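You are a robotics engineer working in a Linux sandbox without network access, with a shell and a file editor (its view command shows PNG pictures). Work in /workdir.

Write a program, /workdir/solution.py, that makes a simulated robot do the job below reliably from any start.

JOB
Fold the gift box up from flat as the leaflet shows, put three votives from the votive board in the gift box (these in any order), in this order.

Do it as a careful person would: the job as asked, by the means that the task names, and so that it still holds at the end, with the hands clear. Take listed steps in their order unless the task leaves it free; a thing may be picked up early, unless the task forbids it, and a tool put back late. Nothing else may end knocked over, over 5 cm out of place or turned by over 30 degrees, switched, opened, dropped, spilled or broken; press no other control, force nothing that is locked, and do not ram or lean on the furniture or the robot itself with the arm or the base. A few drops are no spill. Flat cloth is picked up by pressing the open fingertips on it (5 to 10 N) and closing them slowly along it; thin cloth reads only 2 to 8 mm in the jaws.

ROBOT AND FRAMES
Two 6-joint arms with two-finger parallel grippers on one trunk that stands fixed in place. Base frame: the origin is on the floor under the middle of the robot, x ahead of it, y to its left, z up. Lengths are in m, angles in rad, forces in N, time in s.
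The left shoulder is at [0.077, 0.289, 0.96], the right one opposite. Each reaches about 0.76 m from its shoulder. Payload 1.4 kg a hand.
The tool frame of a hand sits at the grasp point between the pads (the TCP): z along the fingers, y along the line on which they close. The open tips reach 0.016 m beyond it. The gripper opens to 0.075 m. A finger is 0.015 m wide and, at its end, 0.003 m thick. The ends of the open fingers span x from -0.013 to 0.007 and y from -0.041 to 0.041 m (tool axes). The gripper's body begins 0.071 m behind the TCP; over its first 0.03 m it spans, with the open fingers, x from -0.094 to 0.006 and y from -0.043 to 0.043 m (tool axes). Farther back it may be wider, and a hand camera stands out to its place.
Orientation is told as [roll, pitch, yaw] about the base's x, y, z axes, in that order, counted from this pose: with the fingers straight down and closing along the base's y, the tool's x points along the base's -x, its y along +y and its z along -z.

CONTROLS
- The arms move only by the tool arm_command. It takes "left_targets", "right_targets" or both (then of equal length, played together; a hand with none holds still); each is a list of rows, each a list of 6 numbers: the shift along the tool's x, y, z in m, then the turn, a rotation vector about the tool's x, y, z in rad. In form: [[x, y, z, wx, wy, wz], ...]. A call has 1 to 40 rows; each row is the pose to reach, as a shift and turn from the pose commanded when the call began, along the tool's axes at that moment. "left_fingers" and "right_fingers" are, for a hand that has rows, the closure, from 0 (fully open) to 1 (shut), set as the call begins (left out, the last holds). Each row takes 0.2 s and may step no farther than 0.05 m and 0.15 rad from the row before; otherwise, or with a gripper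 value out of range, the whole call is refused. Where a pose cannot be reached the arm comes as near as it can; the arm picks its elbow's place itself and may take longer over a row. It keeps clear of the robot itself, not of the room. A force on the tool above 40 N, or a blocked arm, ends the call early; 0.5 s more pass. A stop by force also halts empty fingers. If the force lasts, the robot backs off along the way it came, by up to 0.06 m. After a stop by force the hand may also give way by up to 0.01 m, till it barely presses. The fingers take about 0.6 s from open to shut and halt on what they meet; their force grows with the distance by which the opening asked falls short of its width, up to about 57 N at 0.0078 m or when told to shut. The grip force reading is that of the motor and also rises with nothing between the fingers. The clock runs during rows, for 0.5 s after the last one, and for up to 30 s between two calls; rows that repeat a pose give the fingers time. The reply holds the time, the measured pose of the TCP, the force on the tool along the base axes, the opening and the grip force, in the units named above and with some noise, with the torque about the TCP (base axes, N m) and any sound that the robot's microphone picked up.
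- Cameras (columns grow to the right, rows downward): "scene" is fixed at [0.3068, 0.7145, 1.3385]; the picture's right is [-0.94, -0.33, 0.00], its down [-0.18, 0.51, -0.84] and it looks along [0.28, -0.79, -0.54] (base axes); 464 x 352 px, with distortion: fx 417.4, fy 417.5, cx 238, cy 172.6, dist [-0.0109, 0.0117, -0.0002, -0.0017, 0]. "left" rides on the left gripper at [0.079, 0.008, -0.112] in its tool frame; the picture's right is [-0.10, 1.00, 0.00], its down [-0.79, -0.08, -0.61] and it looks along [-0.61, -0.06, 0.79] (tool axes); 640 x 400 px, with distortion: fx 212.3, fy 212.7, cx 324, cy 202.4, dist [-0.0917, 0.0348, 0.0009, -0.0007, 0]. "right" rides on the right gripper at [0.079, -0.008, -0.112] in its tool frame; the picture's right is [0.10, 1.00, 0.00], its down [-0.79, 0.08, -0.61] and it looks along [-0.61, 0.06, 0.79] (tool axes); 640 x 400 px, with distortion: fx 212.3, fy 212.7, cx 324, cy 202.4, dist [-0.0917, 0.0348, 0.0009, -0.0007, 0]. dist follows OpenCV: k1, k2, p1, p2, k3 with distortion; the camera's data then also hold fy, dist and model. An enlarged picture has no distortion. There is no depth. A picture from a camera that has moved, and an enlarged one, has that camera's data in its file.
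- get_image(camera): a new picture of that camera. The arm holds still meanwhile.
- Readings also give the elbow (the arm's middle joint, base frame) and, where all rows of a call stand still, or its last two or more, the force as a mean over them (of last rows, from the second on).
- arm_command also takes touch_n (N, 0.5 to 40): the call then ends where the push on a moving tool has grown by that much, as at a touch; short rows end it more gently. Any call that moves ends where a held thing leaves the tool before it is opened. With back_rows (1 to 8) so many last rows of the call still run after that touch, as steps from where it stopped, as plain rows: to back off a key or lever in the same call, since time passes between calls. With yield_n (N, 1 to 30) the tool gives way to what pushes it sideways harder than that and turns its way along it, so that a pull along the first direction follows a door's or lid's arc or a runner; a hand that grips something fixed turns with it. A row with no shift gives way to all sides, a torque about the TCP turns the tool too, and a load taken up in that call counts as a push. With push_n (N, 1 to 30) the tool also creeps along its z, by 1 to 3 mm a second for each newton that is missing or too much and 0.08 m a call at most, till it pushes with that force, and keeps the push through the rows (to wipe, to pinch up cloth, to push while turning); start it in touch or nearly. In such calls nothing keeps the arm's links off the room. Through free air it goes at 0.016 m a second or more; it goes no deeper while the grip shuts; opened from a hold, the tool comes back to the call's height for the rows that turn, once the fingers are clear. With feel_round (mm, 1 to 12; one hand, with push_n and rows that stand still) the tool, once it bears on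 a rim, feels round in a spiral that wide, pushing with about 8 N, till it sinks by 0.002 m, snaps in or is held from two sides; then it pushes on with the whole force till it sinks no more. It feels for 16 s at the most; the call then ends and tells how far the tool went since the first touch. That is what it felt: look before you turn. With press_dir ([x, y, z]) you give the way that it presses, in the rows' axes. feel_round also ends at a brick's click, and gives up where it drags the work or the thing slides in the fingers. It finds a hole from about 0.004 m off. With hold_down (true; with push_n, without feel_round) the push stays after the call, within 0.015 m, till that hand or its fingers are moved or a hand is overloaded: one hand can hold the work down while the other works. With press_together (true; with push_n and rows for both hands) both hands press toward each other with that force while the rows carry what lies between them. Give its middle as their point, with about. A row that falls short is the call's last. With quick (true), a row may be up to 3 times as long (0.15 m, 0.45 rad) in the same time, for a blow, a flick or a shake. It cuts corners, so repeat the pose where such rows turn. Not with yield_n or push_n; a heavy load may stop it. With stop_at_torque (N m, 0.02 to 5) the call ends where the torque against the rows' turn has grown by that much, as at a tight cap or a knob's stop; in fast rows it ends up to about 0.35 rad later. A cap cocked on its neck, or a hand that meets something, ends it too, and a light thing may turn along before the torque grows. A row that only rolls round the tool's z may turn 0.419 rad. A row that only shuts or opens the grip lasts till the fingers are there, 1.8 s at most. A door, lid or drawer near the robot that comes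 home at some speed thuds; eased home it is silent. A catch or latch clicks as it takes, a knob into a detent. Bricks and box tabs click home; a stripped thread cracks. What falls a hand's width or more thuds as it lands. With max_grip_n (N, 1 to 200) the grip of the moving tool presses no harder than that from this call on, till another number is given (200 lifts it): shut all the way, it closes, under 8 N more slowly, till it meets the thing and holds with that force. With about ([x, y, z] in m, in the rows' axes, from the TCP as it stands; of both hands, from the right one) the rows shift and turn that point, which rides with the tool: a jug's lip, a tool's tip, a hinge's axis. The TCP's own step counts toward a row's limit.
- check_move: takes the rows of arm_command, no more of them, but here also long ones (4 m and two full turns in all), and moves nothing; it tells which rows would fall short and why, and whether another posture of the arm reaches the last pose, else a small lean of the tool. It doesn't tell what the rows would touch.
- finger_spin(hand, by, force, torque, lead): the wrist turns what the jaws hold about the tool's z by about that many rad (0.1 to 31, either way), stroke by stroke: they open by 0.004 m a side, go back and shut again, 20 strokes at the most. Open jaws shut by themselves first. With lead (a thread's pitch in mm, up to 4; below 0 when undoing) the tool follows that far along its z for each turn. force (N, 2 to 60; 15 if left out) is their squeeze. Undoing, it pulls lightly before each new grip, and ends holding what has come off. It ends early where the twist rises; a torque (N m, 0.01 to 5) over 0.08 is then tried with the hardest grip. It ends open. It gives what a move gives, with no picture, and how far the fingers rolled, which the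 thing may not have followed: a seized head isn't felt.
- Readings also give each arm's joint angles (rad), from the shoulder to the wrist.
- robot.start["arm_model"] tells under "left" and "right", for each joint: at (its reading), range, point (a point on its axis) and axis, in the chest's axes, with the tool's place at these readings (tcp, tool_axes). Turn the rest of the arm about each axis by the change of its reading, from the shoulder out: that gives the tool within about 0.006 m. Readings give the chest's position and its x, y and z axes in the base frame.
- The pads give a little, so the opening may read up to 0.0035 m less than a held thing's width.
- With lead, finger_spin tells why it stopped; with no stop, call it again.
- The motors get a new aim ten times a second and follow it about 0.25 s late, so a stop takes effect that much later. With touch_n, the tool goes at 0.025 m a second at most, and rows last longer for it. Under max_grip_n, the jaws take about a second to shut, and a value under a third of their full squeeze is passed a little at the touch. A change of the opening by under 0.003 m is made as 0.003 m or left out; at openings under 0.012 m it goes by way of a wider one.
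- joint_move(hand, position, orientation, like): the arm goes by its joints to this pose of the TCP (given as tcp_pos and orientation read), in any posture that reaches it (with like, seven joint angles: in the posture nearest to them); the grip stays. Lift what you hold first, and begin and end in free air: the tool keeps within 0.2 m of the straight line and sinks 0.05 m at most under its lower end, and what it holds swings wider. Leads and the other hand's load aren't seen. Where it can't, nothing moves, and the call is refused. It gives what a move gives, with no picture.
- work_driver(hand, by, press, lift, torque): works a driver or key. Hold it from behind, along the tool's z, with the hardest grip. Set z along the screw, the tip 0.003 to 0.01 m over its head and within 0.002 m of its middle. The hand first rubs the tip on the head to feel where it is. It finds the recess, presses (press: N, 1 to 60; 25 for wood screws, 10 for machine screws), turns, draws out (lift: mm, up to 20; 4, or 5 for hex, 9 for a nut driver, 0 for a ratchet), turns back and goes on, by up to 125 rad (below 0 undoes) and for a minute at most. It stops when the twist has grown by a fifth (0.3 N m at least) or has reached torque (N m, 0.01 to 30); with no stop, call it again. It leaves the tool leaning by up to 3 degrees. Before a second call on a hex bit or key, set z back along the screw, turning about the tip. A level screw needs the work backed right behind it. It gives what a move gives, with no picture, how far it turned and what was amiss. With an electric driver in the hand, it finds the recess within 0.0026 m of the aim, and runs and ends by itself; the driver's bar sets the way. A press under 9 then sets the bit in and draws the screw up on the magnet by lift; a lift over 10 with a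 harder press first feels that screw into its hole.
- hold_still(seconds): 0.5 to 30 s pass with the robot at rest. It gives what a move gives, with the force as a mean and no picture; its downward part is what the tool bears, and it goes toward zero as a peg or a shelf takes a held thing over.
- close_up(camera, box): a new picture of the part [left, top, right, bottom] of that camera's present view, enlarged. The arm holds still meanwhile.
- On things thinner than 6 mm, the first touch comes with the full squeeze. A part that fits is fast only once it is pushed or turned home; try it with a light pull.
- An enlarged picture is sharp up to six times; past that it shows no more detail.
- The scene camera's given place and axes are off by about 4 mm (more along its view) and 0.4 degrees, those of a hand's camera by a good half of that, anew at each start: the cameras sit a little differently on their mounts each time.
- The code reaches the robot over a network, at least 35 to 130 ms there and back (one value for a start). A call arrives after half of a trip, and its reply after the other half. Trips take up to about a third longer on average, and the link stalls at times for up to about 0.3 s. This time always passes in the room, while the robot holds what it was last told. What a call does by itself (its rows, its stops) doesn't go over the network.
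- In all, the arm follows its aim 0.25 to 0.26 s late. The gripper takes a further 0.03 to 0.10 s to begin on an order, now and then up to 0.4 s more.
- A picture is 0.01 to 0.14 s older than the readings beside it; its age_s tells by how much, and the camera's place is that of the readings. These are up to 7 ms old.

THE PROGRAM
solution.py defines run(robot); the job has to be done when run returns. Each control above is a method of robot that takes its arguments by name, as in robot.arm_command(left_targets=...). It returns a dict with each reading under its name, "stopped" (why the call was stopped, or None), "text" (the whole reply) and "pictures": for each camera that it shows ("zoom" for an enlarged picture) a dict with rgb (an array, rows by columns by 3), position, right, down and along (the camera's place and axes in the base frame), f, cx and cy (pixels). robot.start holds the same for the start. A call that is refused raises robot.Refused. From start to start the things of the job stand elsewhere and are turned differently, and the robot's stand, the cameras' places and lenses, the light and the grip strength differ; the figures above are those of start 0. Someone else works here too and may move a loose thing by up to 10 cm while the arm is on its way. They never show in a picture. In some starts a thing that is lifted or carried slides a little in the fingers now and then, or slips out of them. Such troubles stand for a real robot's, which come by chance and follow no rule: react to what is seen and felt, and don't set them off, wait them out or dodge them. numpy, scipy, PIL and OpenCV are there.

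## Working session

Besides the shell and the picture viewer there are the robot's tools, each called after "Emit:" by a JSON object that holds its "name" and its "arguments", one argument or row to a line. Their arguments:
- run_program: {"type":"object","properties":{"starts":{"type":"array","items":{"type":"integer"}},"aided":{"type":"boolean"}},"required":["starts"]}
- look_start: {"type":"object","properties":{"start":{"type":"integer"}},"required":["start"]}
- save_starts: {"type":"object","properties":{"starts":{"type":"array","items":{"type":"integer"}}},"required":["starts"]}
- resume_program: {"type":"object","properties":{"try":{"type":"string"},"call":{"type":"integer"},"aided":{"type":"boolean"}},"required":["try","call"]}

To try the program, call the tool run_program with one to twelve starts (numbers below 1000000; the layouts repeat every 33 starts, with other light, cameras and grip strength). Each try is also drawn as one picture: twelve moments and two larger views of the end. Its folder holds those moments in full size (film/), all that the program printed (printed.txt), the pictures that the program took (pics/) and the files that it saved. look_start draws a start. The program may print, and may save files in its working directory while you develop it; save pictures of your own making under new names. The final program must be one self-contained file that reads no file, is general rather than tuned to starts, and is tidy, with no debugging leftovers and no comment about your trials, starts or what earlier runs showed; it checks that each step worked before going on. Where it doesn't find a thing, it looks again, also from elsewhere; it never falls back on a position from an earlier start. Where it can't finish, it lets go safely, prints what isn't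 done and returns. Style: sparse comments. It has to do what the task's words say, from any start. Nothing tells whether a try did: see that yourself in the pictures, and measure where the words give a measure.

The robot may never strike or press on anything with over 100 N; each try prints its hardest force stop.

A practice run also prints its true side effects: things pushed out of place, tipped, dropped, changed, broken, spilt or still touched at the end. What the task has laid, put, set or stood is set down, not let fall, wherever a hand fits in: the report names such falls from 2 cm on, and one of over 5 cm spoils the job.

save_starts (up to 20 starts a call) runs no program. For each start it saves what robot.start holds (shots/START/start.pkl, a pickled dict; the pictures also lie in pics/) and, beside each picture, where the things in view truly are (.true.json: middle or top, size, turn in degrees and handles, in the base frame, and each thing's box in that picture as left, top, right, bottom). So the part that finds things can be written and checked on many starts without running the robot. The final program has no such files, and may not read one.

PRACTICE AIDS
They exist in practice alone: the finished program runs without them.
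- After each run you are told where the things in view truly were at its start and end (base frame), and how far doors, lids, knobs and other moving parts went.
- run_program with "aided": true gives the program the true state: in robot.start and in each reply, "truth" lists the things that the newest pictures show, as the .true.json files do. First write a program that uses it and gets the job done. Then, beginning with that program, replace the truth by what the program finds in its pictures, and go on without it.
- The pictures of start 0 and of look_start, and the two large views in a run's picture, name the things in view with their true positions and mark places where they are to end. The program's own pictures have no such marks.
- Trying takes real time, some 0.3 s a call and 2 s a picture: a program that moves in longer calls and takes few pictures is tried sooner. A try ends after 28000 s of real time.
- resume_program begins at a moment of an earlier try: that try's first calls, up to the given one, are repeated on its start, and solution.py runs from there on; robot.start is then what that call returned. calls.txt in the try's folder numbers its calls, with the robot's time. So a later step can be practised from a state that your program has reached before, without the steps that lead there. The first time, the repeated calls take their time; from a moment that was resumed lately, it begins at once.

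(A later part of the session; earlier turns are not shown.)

```bash
cd /workdir; cat src/job1.py src/job2.py
```

```text
L, R = SIDES
WORLD = np.eye(4)
PARK = {L: (300, 420, 980), R: (300, -340, 980)}
STAND_X = 0.175


def hand(frame, p, head, lean=0, tilt=0):
    """Fingertip pose at p (mm). The fingers' bulge faces head; they point that way by lean, to its left by tilt."""
    a = np.radians([head, tilt, lean])
    return frame @ pose(rot((0, 0, a[0])) @ rot((a[1], 0, 0)) @ rot((0, -a[2], 0)) @ DOWN, np.array(p) / 1000)


def by_finger(T, finger, opening):
    """The hand's pose that puts one finger's tip (1 or -1 along the tool's y) at T."""
    return T @ pose(p=(0, -finger * opening / 2000, 0))


def crease(frame, name, along=0):
    """Frame on the table under a crease: x along it, y toward the box's middle."""
    _, at, axis, _ = PANELS[name]
    return frame @ pose(np.c_[-axis, np.cross(axis, UP), UP], at * (1, 1, 0) - axis * along / 1000)


def bearing(v):
    return np.degrees(np.arctan2(v[1], v[0]))


class Bench(Rig):
    """Finds the things on the table and moves the box about between them."""

    def park(self, side):
        self.fly(side, hand(WORLD, PARK[side], 0))

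    def framed(self, place):
        return box_frame((place[0], place[1], self.box.x[2], place[2]))

    def outline(self, place):
        x = self.box.x.copy()
        x[PLACE] = place
        frames, points = panel_frames(x)[RIM[0][::3]], RIM[1][::3]
        return (np.einsum("nij,nj->ni", frames[:, :3, :3], points) + frames[:, :3, 3])[:, :2]

    def sight(self, side, *stands):
        """Looks at the box from the first of the stands (in its frame) that shows it, else from above."""
        arm = self.arms[side]
        for stand in stands + (((-20, -30, 190), 90 if side == L else 150, 10), ((20, -60, 240), 120, 15)):
            T = arm.eased(hand(self.box.frame, *stand))
            if arm.ease(T):
                self.fly(side, T)
                if self.look(side):
                    return
        raise Trouble("the box is not where it was")

    def calibrate(self, side, stands):
        arm, views = self.arms[side], []
        for stand in stands:
            self.fly(side, arm.eased(hand(self.box.frame, *stand)), fingers={side: WIDE}, max_grip_n=200)
            views.append(self.view(side))
            if not self.look(side, views[-1]):
                self.sight(side)
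        self.box.sight_fingers(views)

    def find_blank(self):
        box = self.box
        for stand in (None, ((330, 150, 1030), 0, 5), ((330, 0, 1030), 10, 10), ((330, 300, 1030), -10, 10)):
            if stand:
                self.fly(L, hand(WORLD, *stand))
            view, found = self.view(L), []
            for y in (0.0, 0.15, 0.3):
                for yaw in np.radians((-120, -90, -60)):
                    x = np.r_[0.46, y, 0.74, yaw, box.x[4:]]
                    found.append(box.climb(view, x, PLACE, (0.04, 0.04, 0.2), 2))
            box.x = max(found, key=lambda f: f[1])[0]
            box.x[3] = box.x[3] % np.pi - np.pi
            box.forget(PLACE, (0.03, 0.03, 0.11))
            if self.look(L, view):
                return
        raise Trouble("no flat box in sight")

    def spot_votives(self, view):
        found = view.votives(self.box.x, self.box.x[2] + 0.004 + VOTIVE_HEIGHT)
        dev_votives(self, found)  #DEV
        return found

    def find_board(self):
        arm, shoulder = self.arms[L], self.arms[L].chain.point[0]
        aim = self.box.x[:2] - (0, 0.33)
        for swing, short in ((0, 0.17), (12, 0.12), (-12, 0.12), (0, 0.06)):
            head = bearing(aim - shoulder[:2]) + swing
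            reach = min(np.linalg.norm(aim - shoulder[:2]) - short, 0.52)
            p = shoulder[:2] + reach * np.array([np.cos(np.radians(head)), np.sin(np.radians(head))])
            self.fly(L, arm.eased(hand(WORLD, np.r_[p * 1000, 1000], head, 30)))
            found = self.spot_votives(self.view(L))
            if len(found) >= 3:
                self.board = np.array(found)
                return
            aim = np.mean(found, 0) if found else aim
        raise Trouble("three votives are not in sight")

    def survey(self):
        self.park(R)
        self.find_blank()
        self.calibrate(L, (((-40, -40, 170), 80, 15), ((-50, -50, 110), 20, 15), ((-20, -50, 90), 130, 15), ((-50, -40, 60), 40, 0)))
        # The table is known to be there, and free, only about as far as the blank lay.
        outline = self.outline(self.box.x[PLACE])
        self.near_x, self.left_y = outline[:, 0].min(), outline[:, 1].max() + 0.012
        self.far_x = max(outline[:, 0].max() + 0.01, self.box.x[0] + 0.165)
        self.find_board()

    def clear_place(self, place, support=0.075):
        """The nearest place, at the same yaw, where the box is on the table and touches nothing."""
        shifts = np.dstack(np.mgrid[-0.08:0.16:0.005, -0.056:0.3:0.008]).reshape(-1, 2)
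        points = self.outline(place) + shifts[:, None]
        along = np.linalg.svd(self.board - self.board.mean(0))[2]
        near = np.min([np.abs((points - p) @ along.T).max(2).min(1) for p in self.board], 0)
        x, y = points[..., 0], points[..., 1]
        cramps = (self.near_x + support - place[0] - shifts[:, 0], STAND_X - x.min(1), x.max(1) - self.far_x,
                  0.6 * (y.max(1) - self.left_y), 0.058 - near)
        cost = 12 * np.maximum(cramps, 0).sum(0) + np.linalg.norm(shifts * (1.5, 1), axis=1)
        return place + np.r_[shifts[cost.argmin()], 0]

    def room(self, T, opening, votives, frame=None):
        """How clear a hand stays of the table, of the votives and, if its frame is given, of the box."""
        points = [(x, finger * (opening / 2 + y), -h) for h, thick in ((0, 2), (15, 5), (30, 7), (45, 13), (60, 20), (85, 31))
                  for x in (5, -0.45 * h, -5 - 0.9 * h) for y in (0, thick) for finger in (-1, 1)]
        points = apply(T, np.array(points + [(81, 0, -136)]) / 1000)
        height = points[:, 2] - self.box.x[2]
        gaps = [height] + [np.maximum(np.linalg.norm(points[:, :2] - p, axis=1) - VOTIVE_RADIUS, height - VOTIVE_HEIGHT - BOARD_HEIGHT)
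                           for p in votives]
        if frame is not None:
            beyond = (np.abs(apply(inv(frame), points)[:, :2]) - (0.099, 0.0565)).max(1)
            gaps.append(np.maximum(np.abs(beyond) - 0.004, height - 0.057))
        gaps = np.min(gaps, 0)
        return min(gaps[:-1].min(), gaps[-1] - 0.024)

    def near_place(self, y, yaw, support=0.075):
        return self.clear_place(np.array([max(self.near_x + support, 0.37), y, np.radians(yaw)]), support)

    def is_at(self, place, slack=1.0):
        miss = self.box.x[PLACE] - place
        return np.linalg.norm(miss[:2]) < 0.014 * slack and abs(miss[2]) < 0.09 * slack

    def drag(self, place):
        """Slides the flat blank by the fingertips."""
        arm, box = self.arms[L], self.box
        for _ in range(4):
            shift = np.r_[place[:2] - box.x[:2], 0]
            if np.linalg.norm(shift) < 0.014:
                return
            T = arm.eased(hand(box.frame, (0, 0, 2), 90))
            self.fly(L, pose(p=UP * 0.04) @ T, fingers={L: 0}, max_grip_n=10)
            self.go({L: T}, step=0.01)
            self.go({L: T}, {L: -7 * UP})
            self.go({L: pose(p=shift) @ T}, {L: 3 * unit(shift) - 7 * UP}, step=0.008); rep(self,'dragged')  #DEV
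            box.x[:2] += 0.85 * (arm.tip - T)[:2, 3]
            box.forget(PLACE, (0.02, 0.02, 0.12))
            self.release(L, WIDE, 0.05)
            self.sight(L, ((-40, -40, 110), 60, 10))

    def carry(self, side, place, support=0.075):
        """Slides the box to place by a long wall, with a new hold wherever the arm's reach ends."""
        arm, box = self.arms[side], self.box
        for _ in range(7):
            if self.is_at(place):
                return
            way = place - box.x[PLACE]
            count = int(max(np.linalg.norm(way[:2]) / 0.03, abs(way[2]) / 0.2)) + 1
            route = [self.clear_place(box.x[PLACE] + way * (i + 1) / count, support) for i in range(count - 1)] + [place]
            frames = [box.frame] + [self.framed(p) for p in route]

            def steps(hold):
                q = arm.joints_for(pose(p=UP * 0.05) @ frames[0] @ hold)
                for i, frame in enumerate(frames):
                    q = None if q is None else arm.joints_for(frame @ hold, q)
                    if q is None or q[2] < 0.62:
                        return i - 1
                return count

            holds = [(s, hand(WORLD, (u, s * 57.5, 36), head, lean)) for lean in (3, 18, -15, 32) for u in (0, -55, 55)
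                     for s in (-1, 1) if box.angle("wall", s) > 60 for head in (0, 180)]
            reaches = [steps(hold) for _, hold in holds]
            (s, hold), count = holds[np.argmax(reaches)], max(reaches)
            print('carry',s,hold[:3,3].round(3),hold[:3,2].round(2),count,len(route),np.round(route[count-1],3))  #DEV
            if count < 1:
                raise Trouble("the box is out of reach")
            T = box.frame @ pose(p=(0, s * 0.04 * np.cos(np.radians(box.angle("wall", s))), 0)) @ hold
            self.fly(side, pose(p=UP * 0.05) @ T, fingers={side: 34}, max_grip_n=200)
            self.go({side: T}, step=0.015)
            self.settle(side, 0.003, 2)
            if 0.8 < self.grip(side, 20, 4) < 6:
                self.go({side: [frame @ hold for frame in frames[1:count + 1]]}, step=0.015, turn=0.08)
                self.settle(side, 0.004, 2)
                self.place_by(side, hold, route[count - 1][2])
            rep(self,'carried',side)  #DEV
            self.release(side, 34, 0.06)
            if not self.look(side):
                self.sight(side)
        if not self.is_at(place, 2):
            raise Trouble("the box does not follow the hand")

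    def place_by(self, side, hold, yaw):
        """Takes the box's place from the hand that holds it."""
        T = self.arms[side].tip @ inv(hold)
        turn = (np.arctan2(T[1, 0], T[0, 0]) - yaw + np.pi) % (2 * np.pi) - np.pi
        self.box.x[PLACE] = T[0, 3], T[1, 3], yaw + turn
        self.box.forget(PLACE, (0.01, 0.01, 0.07))


class Walls(Bench):
    """Raises the long walls with one hand."""
    ROLL = 27

    def finger_in(self, frame, finger):
        arm = self.arms[L]
        return apply(inv(frame) @ arm.tip, (0, finger * arm.opening / 2000, 0)) * 1000

    def stance(self, frame, s, folding):
        """How much of the needed force the arm has for a wall, with the crease frame and the lean that give it."""
        arm, found = self.arms[L], []
        for lean in (3, -6, 10, 18):
            for u in (-40, -65, -85, 0, 40):
                K = crease(frame, ("wall", s), -s * u)
                if folding:
                    poses = [hand(K, (0, y, z), 90 + 90 * s, lean, s * t) for y, z, t in ((-28, 70, 0), (15, 45, 15), (42, 20, 12))]
                    force = -25 * UP
                else:
                    poses = [by_finger(hand(K, (0, 16, 3), 90 + 90 * s, lean, s * t), -s, 68) for t in (-3, self.ROLL + 3)]
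                    force = np.r_[K[:3, 1] * 3.5 - UP * 28, 0, -s * 0.04, 0]
                found.append((min(arm.strength(T, force) for T in poses), K, lean))
                if found[-1][0] > 1.12:
                    return found[-1]
        return max(found, key=lambda f: f[0])

    def stroke(self, s):
        """One finger holds the card down inside the crease, the other takes the wall's edge; the hand rolls over."""
        arm, box, inner, roll = self.arms[L], self.box, -s, self.ROLL
        share, K, lean = self.stance(box.frame, s, False)
        if not share:
            raise Trouble("a long wall is out of reach")
        angle = np.radians(box.angle("wall", s))
        edge, height = 53 * np.cos(angle), 53 * np.sin(angle)
        opening = min(WIDE - 0.5, edge + 24)
        y = min(18, opening - edge - 3.5)

        def at(y, z, tilt, opening):
            return by_finger(hand(K, (0, y, z), 90 + 90 * s, lean, inner * tilt), inner, opening)

        def press(down, inward, share):
            return {L: np.r_[K[:3, 1] * inward - UP * down, 0, inner * (share - 0.5) * arm.opening / 1000, 0]}

        above, before = 14 + max(height, 0), box.frame
        self.fly(L, at(y, above + 25, 3, opening), fingers={L: opening}, max_grip_n=200)
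        self.go({L: at(y, above, 3, opening)}, step=0.02)
        if not self.look(L) or np.linalg.norm((box.frame - before)[:3, 3]) > 0.015:
            return
        K = box.frame @ inv(before) @ K
        self.go({L: at(y, 8, 3, opening)}, step=0.01)
        self.settle(L, 0.001); rep(self,'hover')  #DEV
        self.go({L: at(y, -1, 3, opening)}, step=0.003)
        z = self.finger_in(K, inner)[2]
        self.go({L: at(y, z, 3, opening)}, press(28, 2, 0.85)); rep(self,'press')  #DEV
        self.go({L: at(y, z, 3, y + edge)}, press(28, 4, 0.85), fingers={L: 0}, max_grip_n=12, hold=4); rep(self,'shut')  #DEV
        y = self.finger_in(K, inner)[1]
        for tilt, turn in ((roll / 2, 0.04), (roll, 0.025)):
            self.go({L: at(y, z, -tilt, arm.opening - 1.5)}, press(28, 3.5, 1.1), turn=turn); rep(self,f'roll{tilt:.0f}')  #DEV
        for _ in range(4 if angle > 0.43 else 0):
            width = arm.opening
            y = self.finger_in(K, inner)[1]
            self.go({L: at(y, z, -roll, max(width - 10, 2))}, press(18, 3, 1.0), fingers={L: 0}, max_grip_n=20); rep(self,'close')  #DEV
            if not 25 < arm.opening < width - 1:
                break
        y = self.finger_in(K, inner)[1]
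        self.go({L: at(y, z, -roll, WIDE)}, press(20, -1, 1.0), fingers={L: WIDE}, step=0.015, max_grip_n=200); rep(self,'open')  #DEV
        y = self.finger_in(K, inner)[1]
        self.go({L: at(y, z, -roll, WIDE)}, press(3, -1, 1.0))
        self.go({L: [at(y, z + 12, -roll, WIDE), at(y + 5, 75, -3, WIDE)]}, step=0.03); rep(self,'off')  #DEV
        box.forget(PLACE, (0.012, 0.012, 0.06))
        box.expect(("wall", s), min(np.degrees(angle) + 15, 60), 15)

    def overfold(self, s, newtons):
        """Takes a half raised wall by its edge and presses it down onto the base, so that it springs back upright."""
        arm, box = self.arms[L], self.box
        share, K, lean = self.stance(box.frame, s, True)
        if not share:
            raise Trouble("a long wall is out of reach")
        angle = np.radians(box.angle("wall", s) - 2)

        def at(y, z, tilt=0):
            return hand(K, (0, y, z), 90 + 90 * s, lean, s * tilt)

        def arc(degrees, tilt=15):
            return at(-45 * np.cos(np.radians(degrees)), 1 + 45 * np.sin(np.radians(degrees)), tilt)

        def press(down, inward):
            return {L: K[:3, 1] * inward - UP * down}

        y, z = -45 * np.cos(angle), 53 * np.sin(angle) - 8
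        self.fly(L, at(y, z + 35), fingers={L: 30}, max_grip_n=200)
        self.go({L: at(y, z)}, step=0.015)
        self.settle(L)
        self.grip(L, 25, 4); rep(self,'pinch')  #DEV
        self.go({L: arc(86, 0)}, press(6, 1), step=0.008); rep(self,'up')  #DEV
        self.go({L: arc(90, 5)}, press(20, 1), step=0.008); rep(self,'90')  #DEV
        self.go({L: arc(110)}, press(22, 4), step=0.006); rep(self,'110')  #DEV
        self.go({L: arc(130)}, press(22, 4), step=0.006, fingers={L: 0}, max_grip_n=12); rep(self,'130')  #DEV
        self.go({L: arc(150)}, press(22, 3), step=0.006, fingers={L: 0}, max_grip_n=8); rep(self,'150')  #DEV
        for down, degrees, tilt in ((26, 155, 10), (29, 160, 5), (31, 165, 0)):
            if down > newtons or self.last["stopped"] or arm.opening < 4:
                break
            self.go({L: arc(degrees, tilt)}, press(down, 2), step=0.006, turn=0.05, hold=1); rep(self,f'p{down}')  #DEV
        self.go({L: [arc(125), arc(100), at(-2, 48)]}, press(3, 0), step=0.012, fingers={L: 18}, max_grip_n=200); rep(self,'back')  #DEV
        box.forget(PLACE, (0.015, 0.015, 0.11))
        box.expect(("wall", s), 86, 10)
        for e in (-1, 1):
            box.expect(("ear", s, e), -25, 12)
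        self.release(L, 35, 0.04)

    def wall_place(self, s):
        """Where the box is to lie for raising a long wall."""
        place = self.box.x[PLACE]
        if s < 0:
            places = [place] + [self.near_place(place[1] + dy, np.degrees(place[2])) for dy in (0, 0.03)]
        else:
            places = [self.near_place(place[1] + dy, yaw, 0.065) for yaw in (-50, -42) for dy in (0, -0.05)]
        return max(places, key=lambda p: min(1.08, *(self.stance(self.framed(p), s, folding)[0] for folding in (False, True))))

    def raise_wall(self, s):
        box, folds = self.box, 0
        place = self.wall_place(s)
        for _ in range(14):
            angle = box.angle("wall", s)
            if folds and (angle > 82 or folds > 1 and angle > 70):
                return
            if s > 0 and not self.is_at(place, 1.8):
                self.carry(L, place, 0.065)
            elif s < 0 and angle < 45 and np.linalg.norm(box.x[:2] - place[:2]) > 0.025:
                self.drag(place)
            if angle > 45:
                self.overfold(s, 28 + 3 * (s > 0 or folds))
                folds += 1
            else:
                self.stroke(s)
            self.sight(L, ((-70, s * 65, 85), 5, 10), ((-50, s * 40, 110), 30, 10))
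            state(self, f'wall{s}')  #DEV
        raise Trouble("a long wall does not stay up")
```

```bash
cd /workdir; cat src/job3.py src/job4.py src/main.py
```

```text
END = ("outer", -1)


class Ends(Walls):
    """Closes the box's left end with the left hand while the right one holds the box."""

    def end_stance(self, frame):
        """How easily both arms work at this place, with the left hand's lean and the right hand's hold."""
        K, closed = crease(frame, END, 15), self.box.angle("outer", 1) > 45
        spots = ((165, 75, 30), (98, 5, 30), (0, 90, 30), (-22, 19, 0))
        left = [(min(self.arms[L].ease(*[hand(K, (0, -r, z), 180, lean, -t) for r, z, t in spots]), 1.0) - 0.012 * lean, lean)
                for lean in (0, 8, 16)]
        right = []
        for u, z, lean in ((50, 18, 33), (55, 24, 40), (45, 30, 48)) + (() if closed else ((75, 20, 42),)):
            hold = hand(WORLD, (u, -57, z), 180, lean)
            bend = self.arms[R].ease(frame @ hold, pose(p=UP * 0.06) @ frame @ hold)
            cramp = min(self.room(frame @ hold, 32, self.board) - 0.005, 0)
            right.append((min(bend, 1.0) - 0.005 * lean + 30 * cramp, (u, z, lean)))
        ear = min(self.arms[L].ease(self.ear_pose(frame, 1, -10)), 0.8)
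        left, right = max(left), max(right)
        return left[0] + right[0] + 0.4 * ear, left[1], right[1]

    def end_place(self):
        places = [self.near_place(y, yaw, 0.058 if yaw > -80 else 0.07) for yaw in (-88, -78, -68) for y in (0.16, 0.1, 0.04)]
        return max(places, key=lambda p: self.end_stance(self.framed(p))[0] - 0.3 * max(self.outline(p)[:, 1].max() - self.left_y + 0.05, 0))

    def hold(self, u, z, lean):
        """The right hand takes the front wall and presses the box to the table."""
        arm, box = self.arms[R], self.box

        def at(z):
            return hand(box.frame, (u, -57 - min(z, 50) * np.cos(np.radians(box.angle("wall", -1))), z), 180, lean)

        self.fly(R, arm.eased(at(95), 0.5), fingers={R: 32}, max_grip_n=200)
        if not self.look(R):
            raise Trouble("the box is not where it was")
        self.go({R: [at(62), at(z)]}, step=0.015)
        self.settle(R, 0.002)
        if not 0.8 < self.grip(R, 30, 4) < 6:
            raise Trouble("the right hand missed the wall")
        self.held = arm.tip
        self.bear_down()
        self.anchor = box.x[:2] - arm.tip[:2, 3]; rep(self,'held',R)  #DEV

    def bear_down(self):
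        self.send({R: [q for share in (0.25, 0.5, 0.75, 1) for q in self.arms[R].plan([self.held], share * -20 * UP, 1, 1)]})

    def push(self, path, force, step=0.008, **options):
        """The left hand pushes along path while the right one leans against it."""
        aims = self.arms[L].plan(path, force, step, 0.08)
        return self.send({L: aims, R: self.arms[R].plan([self.held], -20 * UP - 0.6 * force * (1, 1, 0), 1, 1)}, **options)

    def ear_pose(self, frame, s, degrees, z=14, gap=0):
        """Shut fingers behind an ear that stands at that angle, with their tip leading."""
        c, n = np.cos(np.radians(degrees)), np.sin(np.radians(degrees))
        out, onward = np.array([-c, -s * n, 0]), np.array([n, -s * c, 0])
        head = 180 if s < 0 else np.clip(90 + degrees, 60, 180)
        lead = 0.28 if s < 0 else np.interp(degrees, (45, 120), (0.1, 0.28))
        T = hand(WORLD, (-99.8, s * 56.5, z) + 40 * out - (4 + gap) * onward, head)
        return frame @ pose(rot(np.cross(onward, UP) * lead) @ T[:3, :3], T[:3, 3])

    def tuck_ear(self, s):
        arm, box, name = self.arms[L], self.box, ("ear", s, -1)

        def at(*spot):
            return arm.eased(self.ear_pose(box.frame, s, *spot), 0.55)

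        start = box.angle(*name)
        self.fly(L, at(start, 85, 18), fingers={L: 0}, max_grip_n=10)
        self.go({L: at(start, 14, 18)}, step=0.015)
        for stop in (0, 45, 90, 125, 149):
            if stop > start:
                a = np.radians(stop)
                force = box.frame[:3, :3] @ (np.sin(a), -s * np.cos(a), 0) * (1.5 + stop / 80) + UP * 0.5
                self.push([at(a) for a in np.arange(stop, start, -15)[::-1]], force); rep(self,f'ear{stop}')  #DEV
                start = stop
        self.go({L: [at(125), at(100, 16, 6), at(80, 30, 8), at(80, 80, 8)]}, step=0.02)
        box.expect(name, 88, 3)

    def square_back_wall(self):
        arm, B = self.arms[L], self.box.frame

        def at(v, z):
            return arm.eased(hand(B, (-70, v, z), 90), 0.6)

        self.fly(L, at(88, 85))
        self.go({L: at(84, 42)}, step=0.015)
        self.push([at(62, 42)], -1.5 * B[:3, 1]); rep(self,'squared')  #DEV
        self.go({L: [at(80, 44), at(80, 85)]}, step=0.02)
        self.box.expect(("wall", 1), 90, 3)
        self.box.expect(("wall", -1), 90, 3)

    def at_end(self, r, z, tilt, opening, finger):
        """Puts the outer (1) or the inner finger (-1) r mm outside the end's crease; the fingers point inward by tilt."""
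        return by_finger(hand(crease(self.box.frame, END, 15), (0, -r, z), 180, self.lean, -tilt), finger, opening)

    def inward(self, inward, down):
        return self.box.frame[:3, 0] * inward - UP * down

    def raise_flap(self):
        """The box is lifted so that a finger gets under the flap, which it then swings up."""
        box, at = self.box, self.at_end
        self.fly(L, at(130, 70, 30, 70, 1), fingers={L: 70}, max_grip_n=200)
        pivot = pose(box.frame[:3, :3], self.held[:3, 3])
        self.go({R: self.held})
        self.go({R: pose(p=UP * 0.033) @ pivot @ pose(rot((0, 0.075, 0))) @ inv(pivot) @ self.held}, step=0.012)
        self.settle(R, 0.003, 2); rep(self,'lifted',R)  #DEV
        self.go({L: [at(r, z, 30, 70, 1) for r, z in ((124, 25), (112, 5), (98, 5))]}, step=0.01)
        self.settle(L); rep(self,'under')  #DEV
        self.go({R: self.held}, step=0.008)
        self.bear_down(); rep(self,'landed',R)  #DEV
        box.x[:2] = self.arms[R].tip[:2, 3] + self.anchor
        arc = ((95, 22), (87, 38), (73, 53), (56, 68), (38, 80), (18, 88), (0, 90))
        self.push([at(r, z, 30, 70, 1) for r, z in arc], self.inward(0.5, -1)); rep(self,'raised')  #DEV
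        self.push([at(r, z, 30, 70, 1) for r, z in ((40, 90), (90, 90), (150, 85))], np.zeros(3), 0.02)
        box.expect(END, 48, 15)
        box.forget(PLACE, (0.005, 0.005, 0.04))
        self.look(L); rep(self,'off')  #DEV
        self.anchor = box.x[:2] - self.arms[R].tip[:2, 3]

    def roll_flap(self):
        """The inner finger rolls the flap over the ears and down into the box."""
        at = self.at_end
        self.go({L: [at(115, 105, 30, 44, -1), at(90, 66, 30, 44, -1)]}, fingers={L: 44}, step=0.02, max_grip_n=200)
        self.push([at(r, z, 30, 44, -1) for r, z in ((58, 62), (38, 73), (18, 75), (3, 75))], self.inward(1.5, -1)); rep(self,'upright')  #DEV
        for degrees, newtons in ((5, 5), (15, 7), (30, 7), (45, 7), (60, 8), (75, 8), (90, 9), (100, 9)):
            c, n = np.cos(np.radians(degrees + 2)), np.sin(np.radians(degrees + 2))
            self.push([at(-21 * n, 54.5 + 21 * c, 28, 44, -1)], self.inward(max(newtons * c, 2.5), newtons * n)); rep(self,f'c2_{degrees}')  #DEV
        for z, tilt, opening, down in ((47, 18, 36, 8), (44, 8, 29, 8), (36, 5, 27, 6), (27, 3, 26, 5), (18, 0, 24, 4)):
            self.push([at(-22, z, tilt, opening, -1)], self.inward(1.5, down), fingers={L: opening}, max_grip_n=200); rep(self,f'c3_{z}')  #DEV

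    def click_home(self):
        """Squeezes the double wall flat; then the fingers slide down it and drag its tabs into the slots."""
        arm, at = self.arms[L], self.at_end
        for newtons, z, up in ((9, 23, 1), (14, 27, 3), (18, 24, 0), (12, 30, 2)):
            self.push([at(-7, z, 0, 0, 1)], up * UP)
            if self.grip(L, 45, 10) < 11.5:
                self.push([at(-5, z, 0, 0, 1)], np.zeros(3)); rep(self,'squeezed')  #DEV
                self.grip(L, newtons, 11.5)
                self.push([at(-5, 12, 0, 0, 1)], -(1.3 * newtons + 3) * UP, 0.004); rep(self,'slid')  #DEV
                self.push([arm.tip], np.zeros(3))
                if self.clicks >= 2:
                    break
                self.send({L: [arm.aim]}, 2, {L: 14}, max_grip_n=200)
        middle = self.finger_in(crease(self.box.frame, END), 0)[1]
        self.release(L, 28, 0.075)
        if self.clicks < 2:
            raise Trouble("an end wall does not click home")
        return middle

    def press_top(self, middle):
        arm, K = self.arms[L], crease(self.box.frame, END)

        def at(z):
            return arm.eased(hand(K, (0, middle + 1, z), 90), 0.7)

        self.fly(L, at(78), fingers={L: 0}, max_grip_n=10)
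        self.settle(L)
        self.go({L: at(56)}, step=0.005)
        for newtons in (11, 22, 0):
            self.push([at(56)], -newtons * UP, hold=1); rep(self,f'top{newtons}')  #DEV
        self.go({L: at(90)}, step=0.015)

    def close_end(self):
        box = self.box
        self.carry(L, self.end_place(), 0.06)
        self.sight(L, ((-130, -20, 110), 90, 5))
        _, self.lean, hold = self.end_stance(box.frame); print('end stance',self.lean,hold)  #DEV
        self.park(L)
        if box.cov[OFFSET[R], OFFSET[R]].trace() > 0.003:
            self.calibrate(R, (((170, -40, 150), 140, 25), ((120, -10, 110), 160, 35), ((70, -10, 85), 175, 35)))
        self.hold(*hold); state(self,'held')  #DEV
        for s in (-1, 1):
            self.tuck_ear(s)
        self.square_back_wall(); state(self,'ears')  #DEV
        self.clicks = 0
        for _ in range(3):
            if box.angle(*END) < 25:
                self.raise_flap()
        if box.angle(*END) < 25:
            raise Trouble("an end flap stays down")
        state(self,'flap')  #DEV
        self.roll_flap(); state(self,'rolled')  #DEV
        self.press_top(self.click_home())
        for name, degrees in ((END, 90), (("top", -1), 90), (("inner", -1), 90), (("wall", -1), 90), (("wall", 1), 90)):
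            box.expect(name, degrees, 1)
        self.park(L)
        self.release(R, 32, 0.08)
        self.park(R); state(self,'end')  #DEV


class Job(Ends):
    """Puts the votives in the box with the right hand."""
    LIFT = pose(p=(0, 0, 0.07))

    def way_round(self, p, floor, lean, opening, others, frame):
        """The right hand's pose round a votive at p that has the most room; None if there is none."""
        arm, found = self.arms[R], []
        for swing in (0, 15, -15, 30, -30, 45, -45, 60, -60):
            head = bearing(p - arm.chain.point[0, :2]) + swing
            T = hand(pose(p=np.r_[p, self.box.x[2] + floor]), (0, 0, 28), head, lean) @ pose(p=(-0.002, 0, 0.002))
            found.append((min(self.room(T, opening, others, frame), 0.012), T))
        return next((T for room, T in sorted(found, key=lambda f: -f[0]) if room > 0.004 and arm.ease(T, self.LIFT @ T) > 0.55), None)

    def transfer_poses(self, p, slot, others, frame):
        """The least lean at which the hand can both take a votive and set it down, with the two poses."""
        for lean in (12, 22, 30, 36, 42, 47, 52):
            take = self.way_round(p, BOARD_HEIGHT, lean, 70, others, frame)
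            put = None if take is None else self.way_round(slot, 0.001, lean, 58, others, frame)
            if put is not None:
                return lean, take, put
        return 500, None, None

    def free_slot(self, frame, inside):
        """The farthest place in the box that leaves room to the votives in it."""
        slots = apply(frame, [(u / 1000, v / 1000, 0) for v in (0, 15, -15, 25, -25) for u in range(-60, 68, 3)])[:, :2]
        gaps = np.min([np.full(len(slots), 0.056)] + [np.linalg.norm(slots - p, axis=1) for p in inside], 0)
        return slots[gaps.argmax()]

    def by_reach(self, votives):
        return sorted(votives, key=lambda p: np.linalg.norm(p - self.arms[R].chain.point[0, :2]))

    def fill_cost(self, place):
        frame, outside, inside, cost = self.framed(place), self.by_reach(self.board), [], 0
        while outside:
            p, slot = outside.pop(0), self.free_slot(frame, inside)
            cost += self.transfer_poses(p, slot, outside + inside, frame)[0]
            inside.append(slot)
        return cost

    def fill_place(self):
        places = [self.near_place(y, yaw, support) for yaw, support in ((-92, 0.072), (-112, 0.1)) for y in (0.12, 0.06, 0.0, -0.06)]
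        return min(places, key=self.fill_cost)

    def view_of(self, p, height):
        """The right hand looks at a place on the table from that height."""
        arm = self.arms[R]
        out = p - arm.chain.point[0, :2]
        tip = arm.chain.point[0, :2] + unit(out) * min(np.linalg.norm(out) + 0.02, 0.6)
        self.fly(R, arm.eased(hand(pose(p=np.r_[tip, self.box.x[2] + height]), (0, 0, 0), bearing(out), 15)), fingers={R: WIDE}, max_grip_n=200)
        return self.view(R)

    def in_box(self, p):
        return (np.abs(apply(inv(self.box.frame), np.r_[p, 0])[:2]) < (0.085, 0.045)).all()

    def contents(self):
        self.box.forget(PLACE, (0.007, 0.007, 0.05))
        view = self.view_of(self.box.x[:2], 0.16)
        if not self.look(R, view):
            self.sight(R)
            view = self.view_of(self.box.x[:2], 0.16)
        return [p for p in self.spot_votives(view) if self.in_box(p)]

    def loose_votives(self):
        """The votives outside the box, nearest first."""
        middle = self.board.mean(0)
        for p, height in ((middle, 0.19), (middle, 0.28), (self.box.x[:2], 0.28), (middle - (0.05, 0.12), 0.25), (middle + (0.05, 0.1), 0.25)):
            found = [p for p in self.spot_votives(self.view_of(p, height)) if not self.in_box(p)]
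            if found:
                return self.by_reach(found)
        raise Trouble("a votive is not to be seen")

    def transfer(self, p, slot, others):
        """Sets the votive at p down at slot; gives up where it is not there or slips."""
        arm = self.arms[R]
        lean, take, put = self.transfer_poses(p, slot, others, self.box.frame); print('stance',lean)  #DEV
        if take is None:
            raise Trouble("a votive is out of reach")
        for height, slack in ((0.11, 0.02), (0.05, 0.012)):
            self.fly(R, arm.eased(pose(p=UP * height) @ take, 0.4), fingers={R: WIDE}, max_grip_n=200)
            seen = [q for q in self.spot_votives(self.view(R)) if np.linalg.norm(q - p) < slack]
            if not seen:
                return
            if height > 0.1:
                take, p = pose(p=np.r_[seen[0] - p, 0]) @ take, seen[0]
        self.go({R: take}, step=0.012, fingers={R: 70})
        self.settle(R, 0.002, 3); rep(self,'round',R)  #DEV
        if arm.tip[2, 3] < take[2, 3] + 0.008 and 40 < self.grip(R, 25, 48) < 50:
            put = put @ inv(take) @ pose(take[:3, :3], arm.tip[:3, 3]); rep(self,'gripped',R)  #DEV
            for path, step in (([self.LIFT @ take, self.LIFT @ put], 0.03), ([pose(p=UP * 0.012) @ put], 0.012)):
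                if arm.opening > 40:
                    self.go({R: path}, step=step)
                    self.settle(R, 0.002, 3); rep(self,'moved',R)  #DEV
            if arm.opening > 40:
                self.go({R: put}, {R: -1.5 * UP}, step=0.004); rep(self,'put',R)  #DEV
        self.release(R, 58, 0.06)

    def fill(self):
        self.carry(R, self.fill_place(), 0.06)
        for _ in range(9):
            inside = self.contents(); state(self,'fill')  #DEV
            if len(inside) >= 3:
                return
            p, *others = self.loose_votives()
            self.transfer(p, self.free_slot(self.box.frame, inside), others + inside)
        raise Trouble("the votives are not all in the box")
def run(robot):
    g=begin(robot)
    try:
        g.seat(L);g.survey();state(g,'survey')
        g.raise_wall(-1);g.raise_wall(1)
        g.close_end()
        g.box.swap_ends();FLIP[0]=True
        g.close_end()
        g.fill();g.park(R);print('> DONE')
    except Exception:
        import traceback;print(traceback.format_exc()[-900:])
```

```bash
cd /workdir; cat src/dev.py mk.sh lg.sh
```

```text
np.set_printoptions(suppress=True,linewidth=200)
import builtins,os,pickle,glob
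_log=open('log.txt','w')
def print(*a): builtins.print(*a,file=_log,flush=True)
def tbox(g):
    b=[t for t in g.truth if t['name']=='gift box'][0]
    y=b['yaw'] if b['yaw']<0 else b['yaw']-180
    return pose(rot([0,0,np.radians(y)]),[b['centre'][0],b['centre'][1],0.74])
HIDE=set();PREC=[0]
def angles(g):
    if not hasattr(g,'truth'): return ''
    d={''.join(w[0] for w in t['name'].split()[2:]):t['now'] for t in g.truth if 'now' in t}
    b=[t for t in g.truth if t['name']=='gift box']
    return ' '.join(f'{k}={v:.{PREC[0]}f}' for k,v in sorted(d.items()) if abs(v)>0.9 and k not in HIDE)+(f" box {b[0]['centre'][0]:.3f} {b[0]['centre'][1]:.3f} {b[0]['yaw']:.0f}"+(f" t{b[0]['tilt']}" if b[0]['tilt'] else '') if b else '')
def tang(g,name):
    t=[t['now'] for t in g.truth if t['name']=='gift box '+name]
    return t[0] if t else np.nan
def short(k): return k[0][0]+''.join('-+'[i>0] for i in k[1:])
def overlay(view,x,k=1):
    im=cv2.resize(view.cam.rgb[:,:,::-1],None,fx=k,fy=k,interpolation=cv2.INTER_CUBIC)
    fr=inv(view.place(x)[0])@panel_frames(x)
    for T,(_,_,_,o) in zip(fr,PANELS.values()):
        P=np.vstack([np.linspace(a,b,8) for a,b in zip(o,np.roll(o,-1,0))]);q=apply(T,P)
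        if q[:,2].min()>.02: cv2.polylines(im,[np.round(((view.cam.pixels(q)+.5)*k-.5)*8).astype(np.int32)],True,(0,255,255),1,cv2.LINE_AA,3)
    for h in view.edges(x,3)[3]: cv2.circle(im,tuple(int(v) for v in np.round((h+.5)*k-.5)),1,(0,0,255),-1)
    return im
QUIET=[False];MUTE=set()
def dev_look(g,view,x,count):
    n=g.robot.n;cv2.imwrite(f'fit_{n:04d}'+'x'*(count<0)+'.jpg',overlay(view,x))
    sg=np.sqrt(np.diag(g.box.cov))
    if not QUIET[0]: print(f'  look#{n}',view.arm.side[0],count,f's{view.stray(x):.2f} {x[0]:.3f} {x[1]:.3f} {x[2]:.3f} {np.degrees(x[3]):.1f}',' '.join(f'{short(k)}={np.degrees(x[i]):.0f}'+(f'~{np.degrees(sg[i]):.0f}' if sg[i]>.035 else '') for k,i in CREASE.items() if abs(x[i])>.02),'| T',angles(g))
def zoom(g,p,half=60):
    cam=g.scene
    x,y=cam.project(np.array(p))
    half=half*cam.f[0]/417/np.linalg.norm(cam.T[:3,3]-p)*0.9
    w,h=half,half*0.76
    x=np.clip(x,w,cam.w-w-1);y=np.clip(y,h,cam.h-h-1)
    g.note(g.robot.close_up(camera='scene',box=[int(x-w),int(y-h),int(x+w),int(y+h)]))
def tips(g,s,w=100):
    g.note(g.robot.close_up(camera=s,box=[320-w,int(185-w*.62),320+w,int(185+w*.62)]))
def rep(g,t,s='left'):
    a=g.arms[s];B=g.box.frame;T=inv(B)@a.tip;f=lambda k:' '.join(f'{v:.0f}' if i<1 and 0 else f'{v:.1f}' for i,v in enumerate(apply(T,(0,k*a.opening/2000,0))*1e3))
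    print(f'   {t}: +[{f(1)}] -[{f(-1)}] al {np.degrees(np.arcsin(T[2,1])):.1f} w {a.opening:.1f} N {g.last[s+"_grip_force"]:.0f} F',(B[:3,:3].T@a.force).round().astype(int),angles(g))
class Counted:
    def __init__(s,robot,n=0): s._r=robot;s.n=n;s.start=robot.start;s.Refused=robot.Refused
    def __getattr__(s,k):
        f=getattr(s._r,k)
        def call(*a,**kw):
            s.n+=1;return f(*a,**kw)
        return call
KEEP=('offset','aim','sent','goal','way','seated')
def save(g,name,quiet=False):
    extra={k:v for k,v in g.__dict__.items() if not callable(v) and k not in('robot','arms','box','last','scene','truth','left','right')}
    pickle.dump(dict(start=g.robot.start,n=g.robot.n,arms={s:{k:getattr(a,k) for k in KEEP} for s,a in g.arms.items()},extra=extra,box=g.box.__dict__),open(f'ck_{name}.pkl','wb'))
    if not quiet: print('CHECK',name,'call',g.robot.n)
def begin(robot,run=None,name=None,cls=None):
    robot=Counted(robot);cls=cls or globals().get('Job',Rig)
    if run is None:
        g=cls(robot);g.scene=Cam(robot.start['pictures']['scene']);return g
    d=pickle.load(open(glob.glob(f'/workdir/runs/{run}*/ck_{name}.pkl')[0],'rb'))
    now=robot.start;robot.start=d['start'];robot.n=d['n']
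    g=cls(robot);g.note(now);g.scene=Cam(robot.start['pictures']['scene']);g.box.__dict__.update(d['box']);g.__dict__.update(d['extra'])
    for s,a in g.arms.items(): a.__dict__.update(d['arms'][s])
    return g
def tname(k):
    lr=lambda e:'left' if e<0 else 'right';fb=lambda s:'front' if s<0 else 'back'
    if k[0]=='wall': return fb(k[1])+' wall'
    if k[0]=='ear': return f'{lr(k[2])} {fb(k[1])} ear'
    return lr(k[1])+{'outer':' outer wall','top':' wall top','inner':' inner wall'}[k[0]]
FLIP=[False]
def sync(g,spread=2):
    g.note(g.robot.get_image(camera='scene'))
    for k in CREASE:
        t=tang(g,tname((k[0],)+tuple(-i for i in k[1:]) if FLIP[0] else k))
        if t==t: g.box.expect(k,t,spread)

def dev_votives(g,found):
    T=np.array([t['centre'][:2] for t in getattr(g,'truth',[]) if t['name']=='votive']).reshape(-1,2)
    print('  votives',' '.join(str((p*1e3).round().astype(int))+(str(((p-T[np.linalg.norm(T-p,axis=1).argmin()])*1e3).round().astype(int)) if len(T) else '') for p in found))
COUNT={}
def state(g,name):
    COUNT[name]=COUNT.get(name,0)+1;name=f'{name}_{COUNT[name]}'
    save(g,name,True);print(f'> {name} #{g.robot.n} clicks {g.clicks}',angles(g))
#!/bin/bash
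cd /workdir; cat src/base.py src/box.py src/arm.py $(ls src/job*.py) src/dev.py src/$1.py > solution.py; python3 -m py_compile solution.py
#!/bin/bash
# lg.sh [run-glob] [regex]  : state lines, texts, errors by default
cd /workdir; for d in $(ls -d runs/${1:-$(ls runs|tail -1)}*); do echo "== $d"; grep -E "${2:-^>|TEXT|Trouble|Error|line [0-9]|votives|^carry|stance}" $d/log.txt | sed -E 's/ (r|l)(b|f)e=-[0-9]+//g' | cut -c1-${3:-190}; done
```

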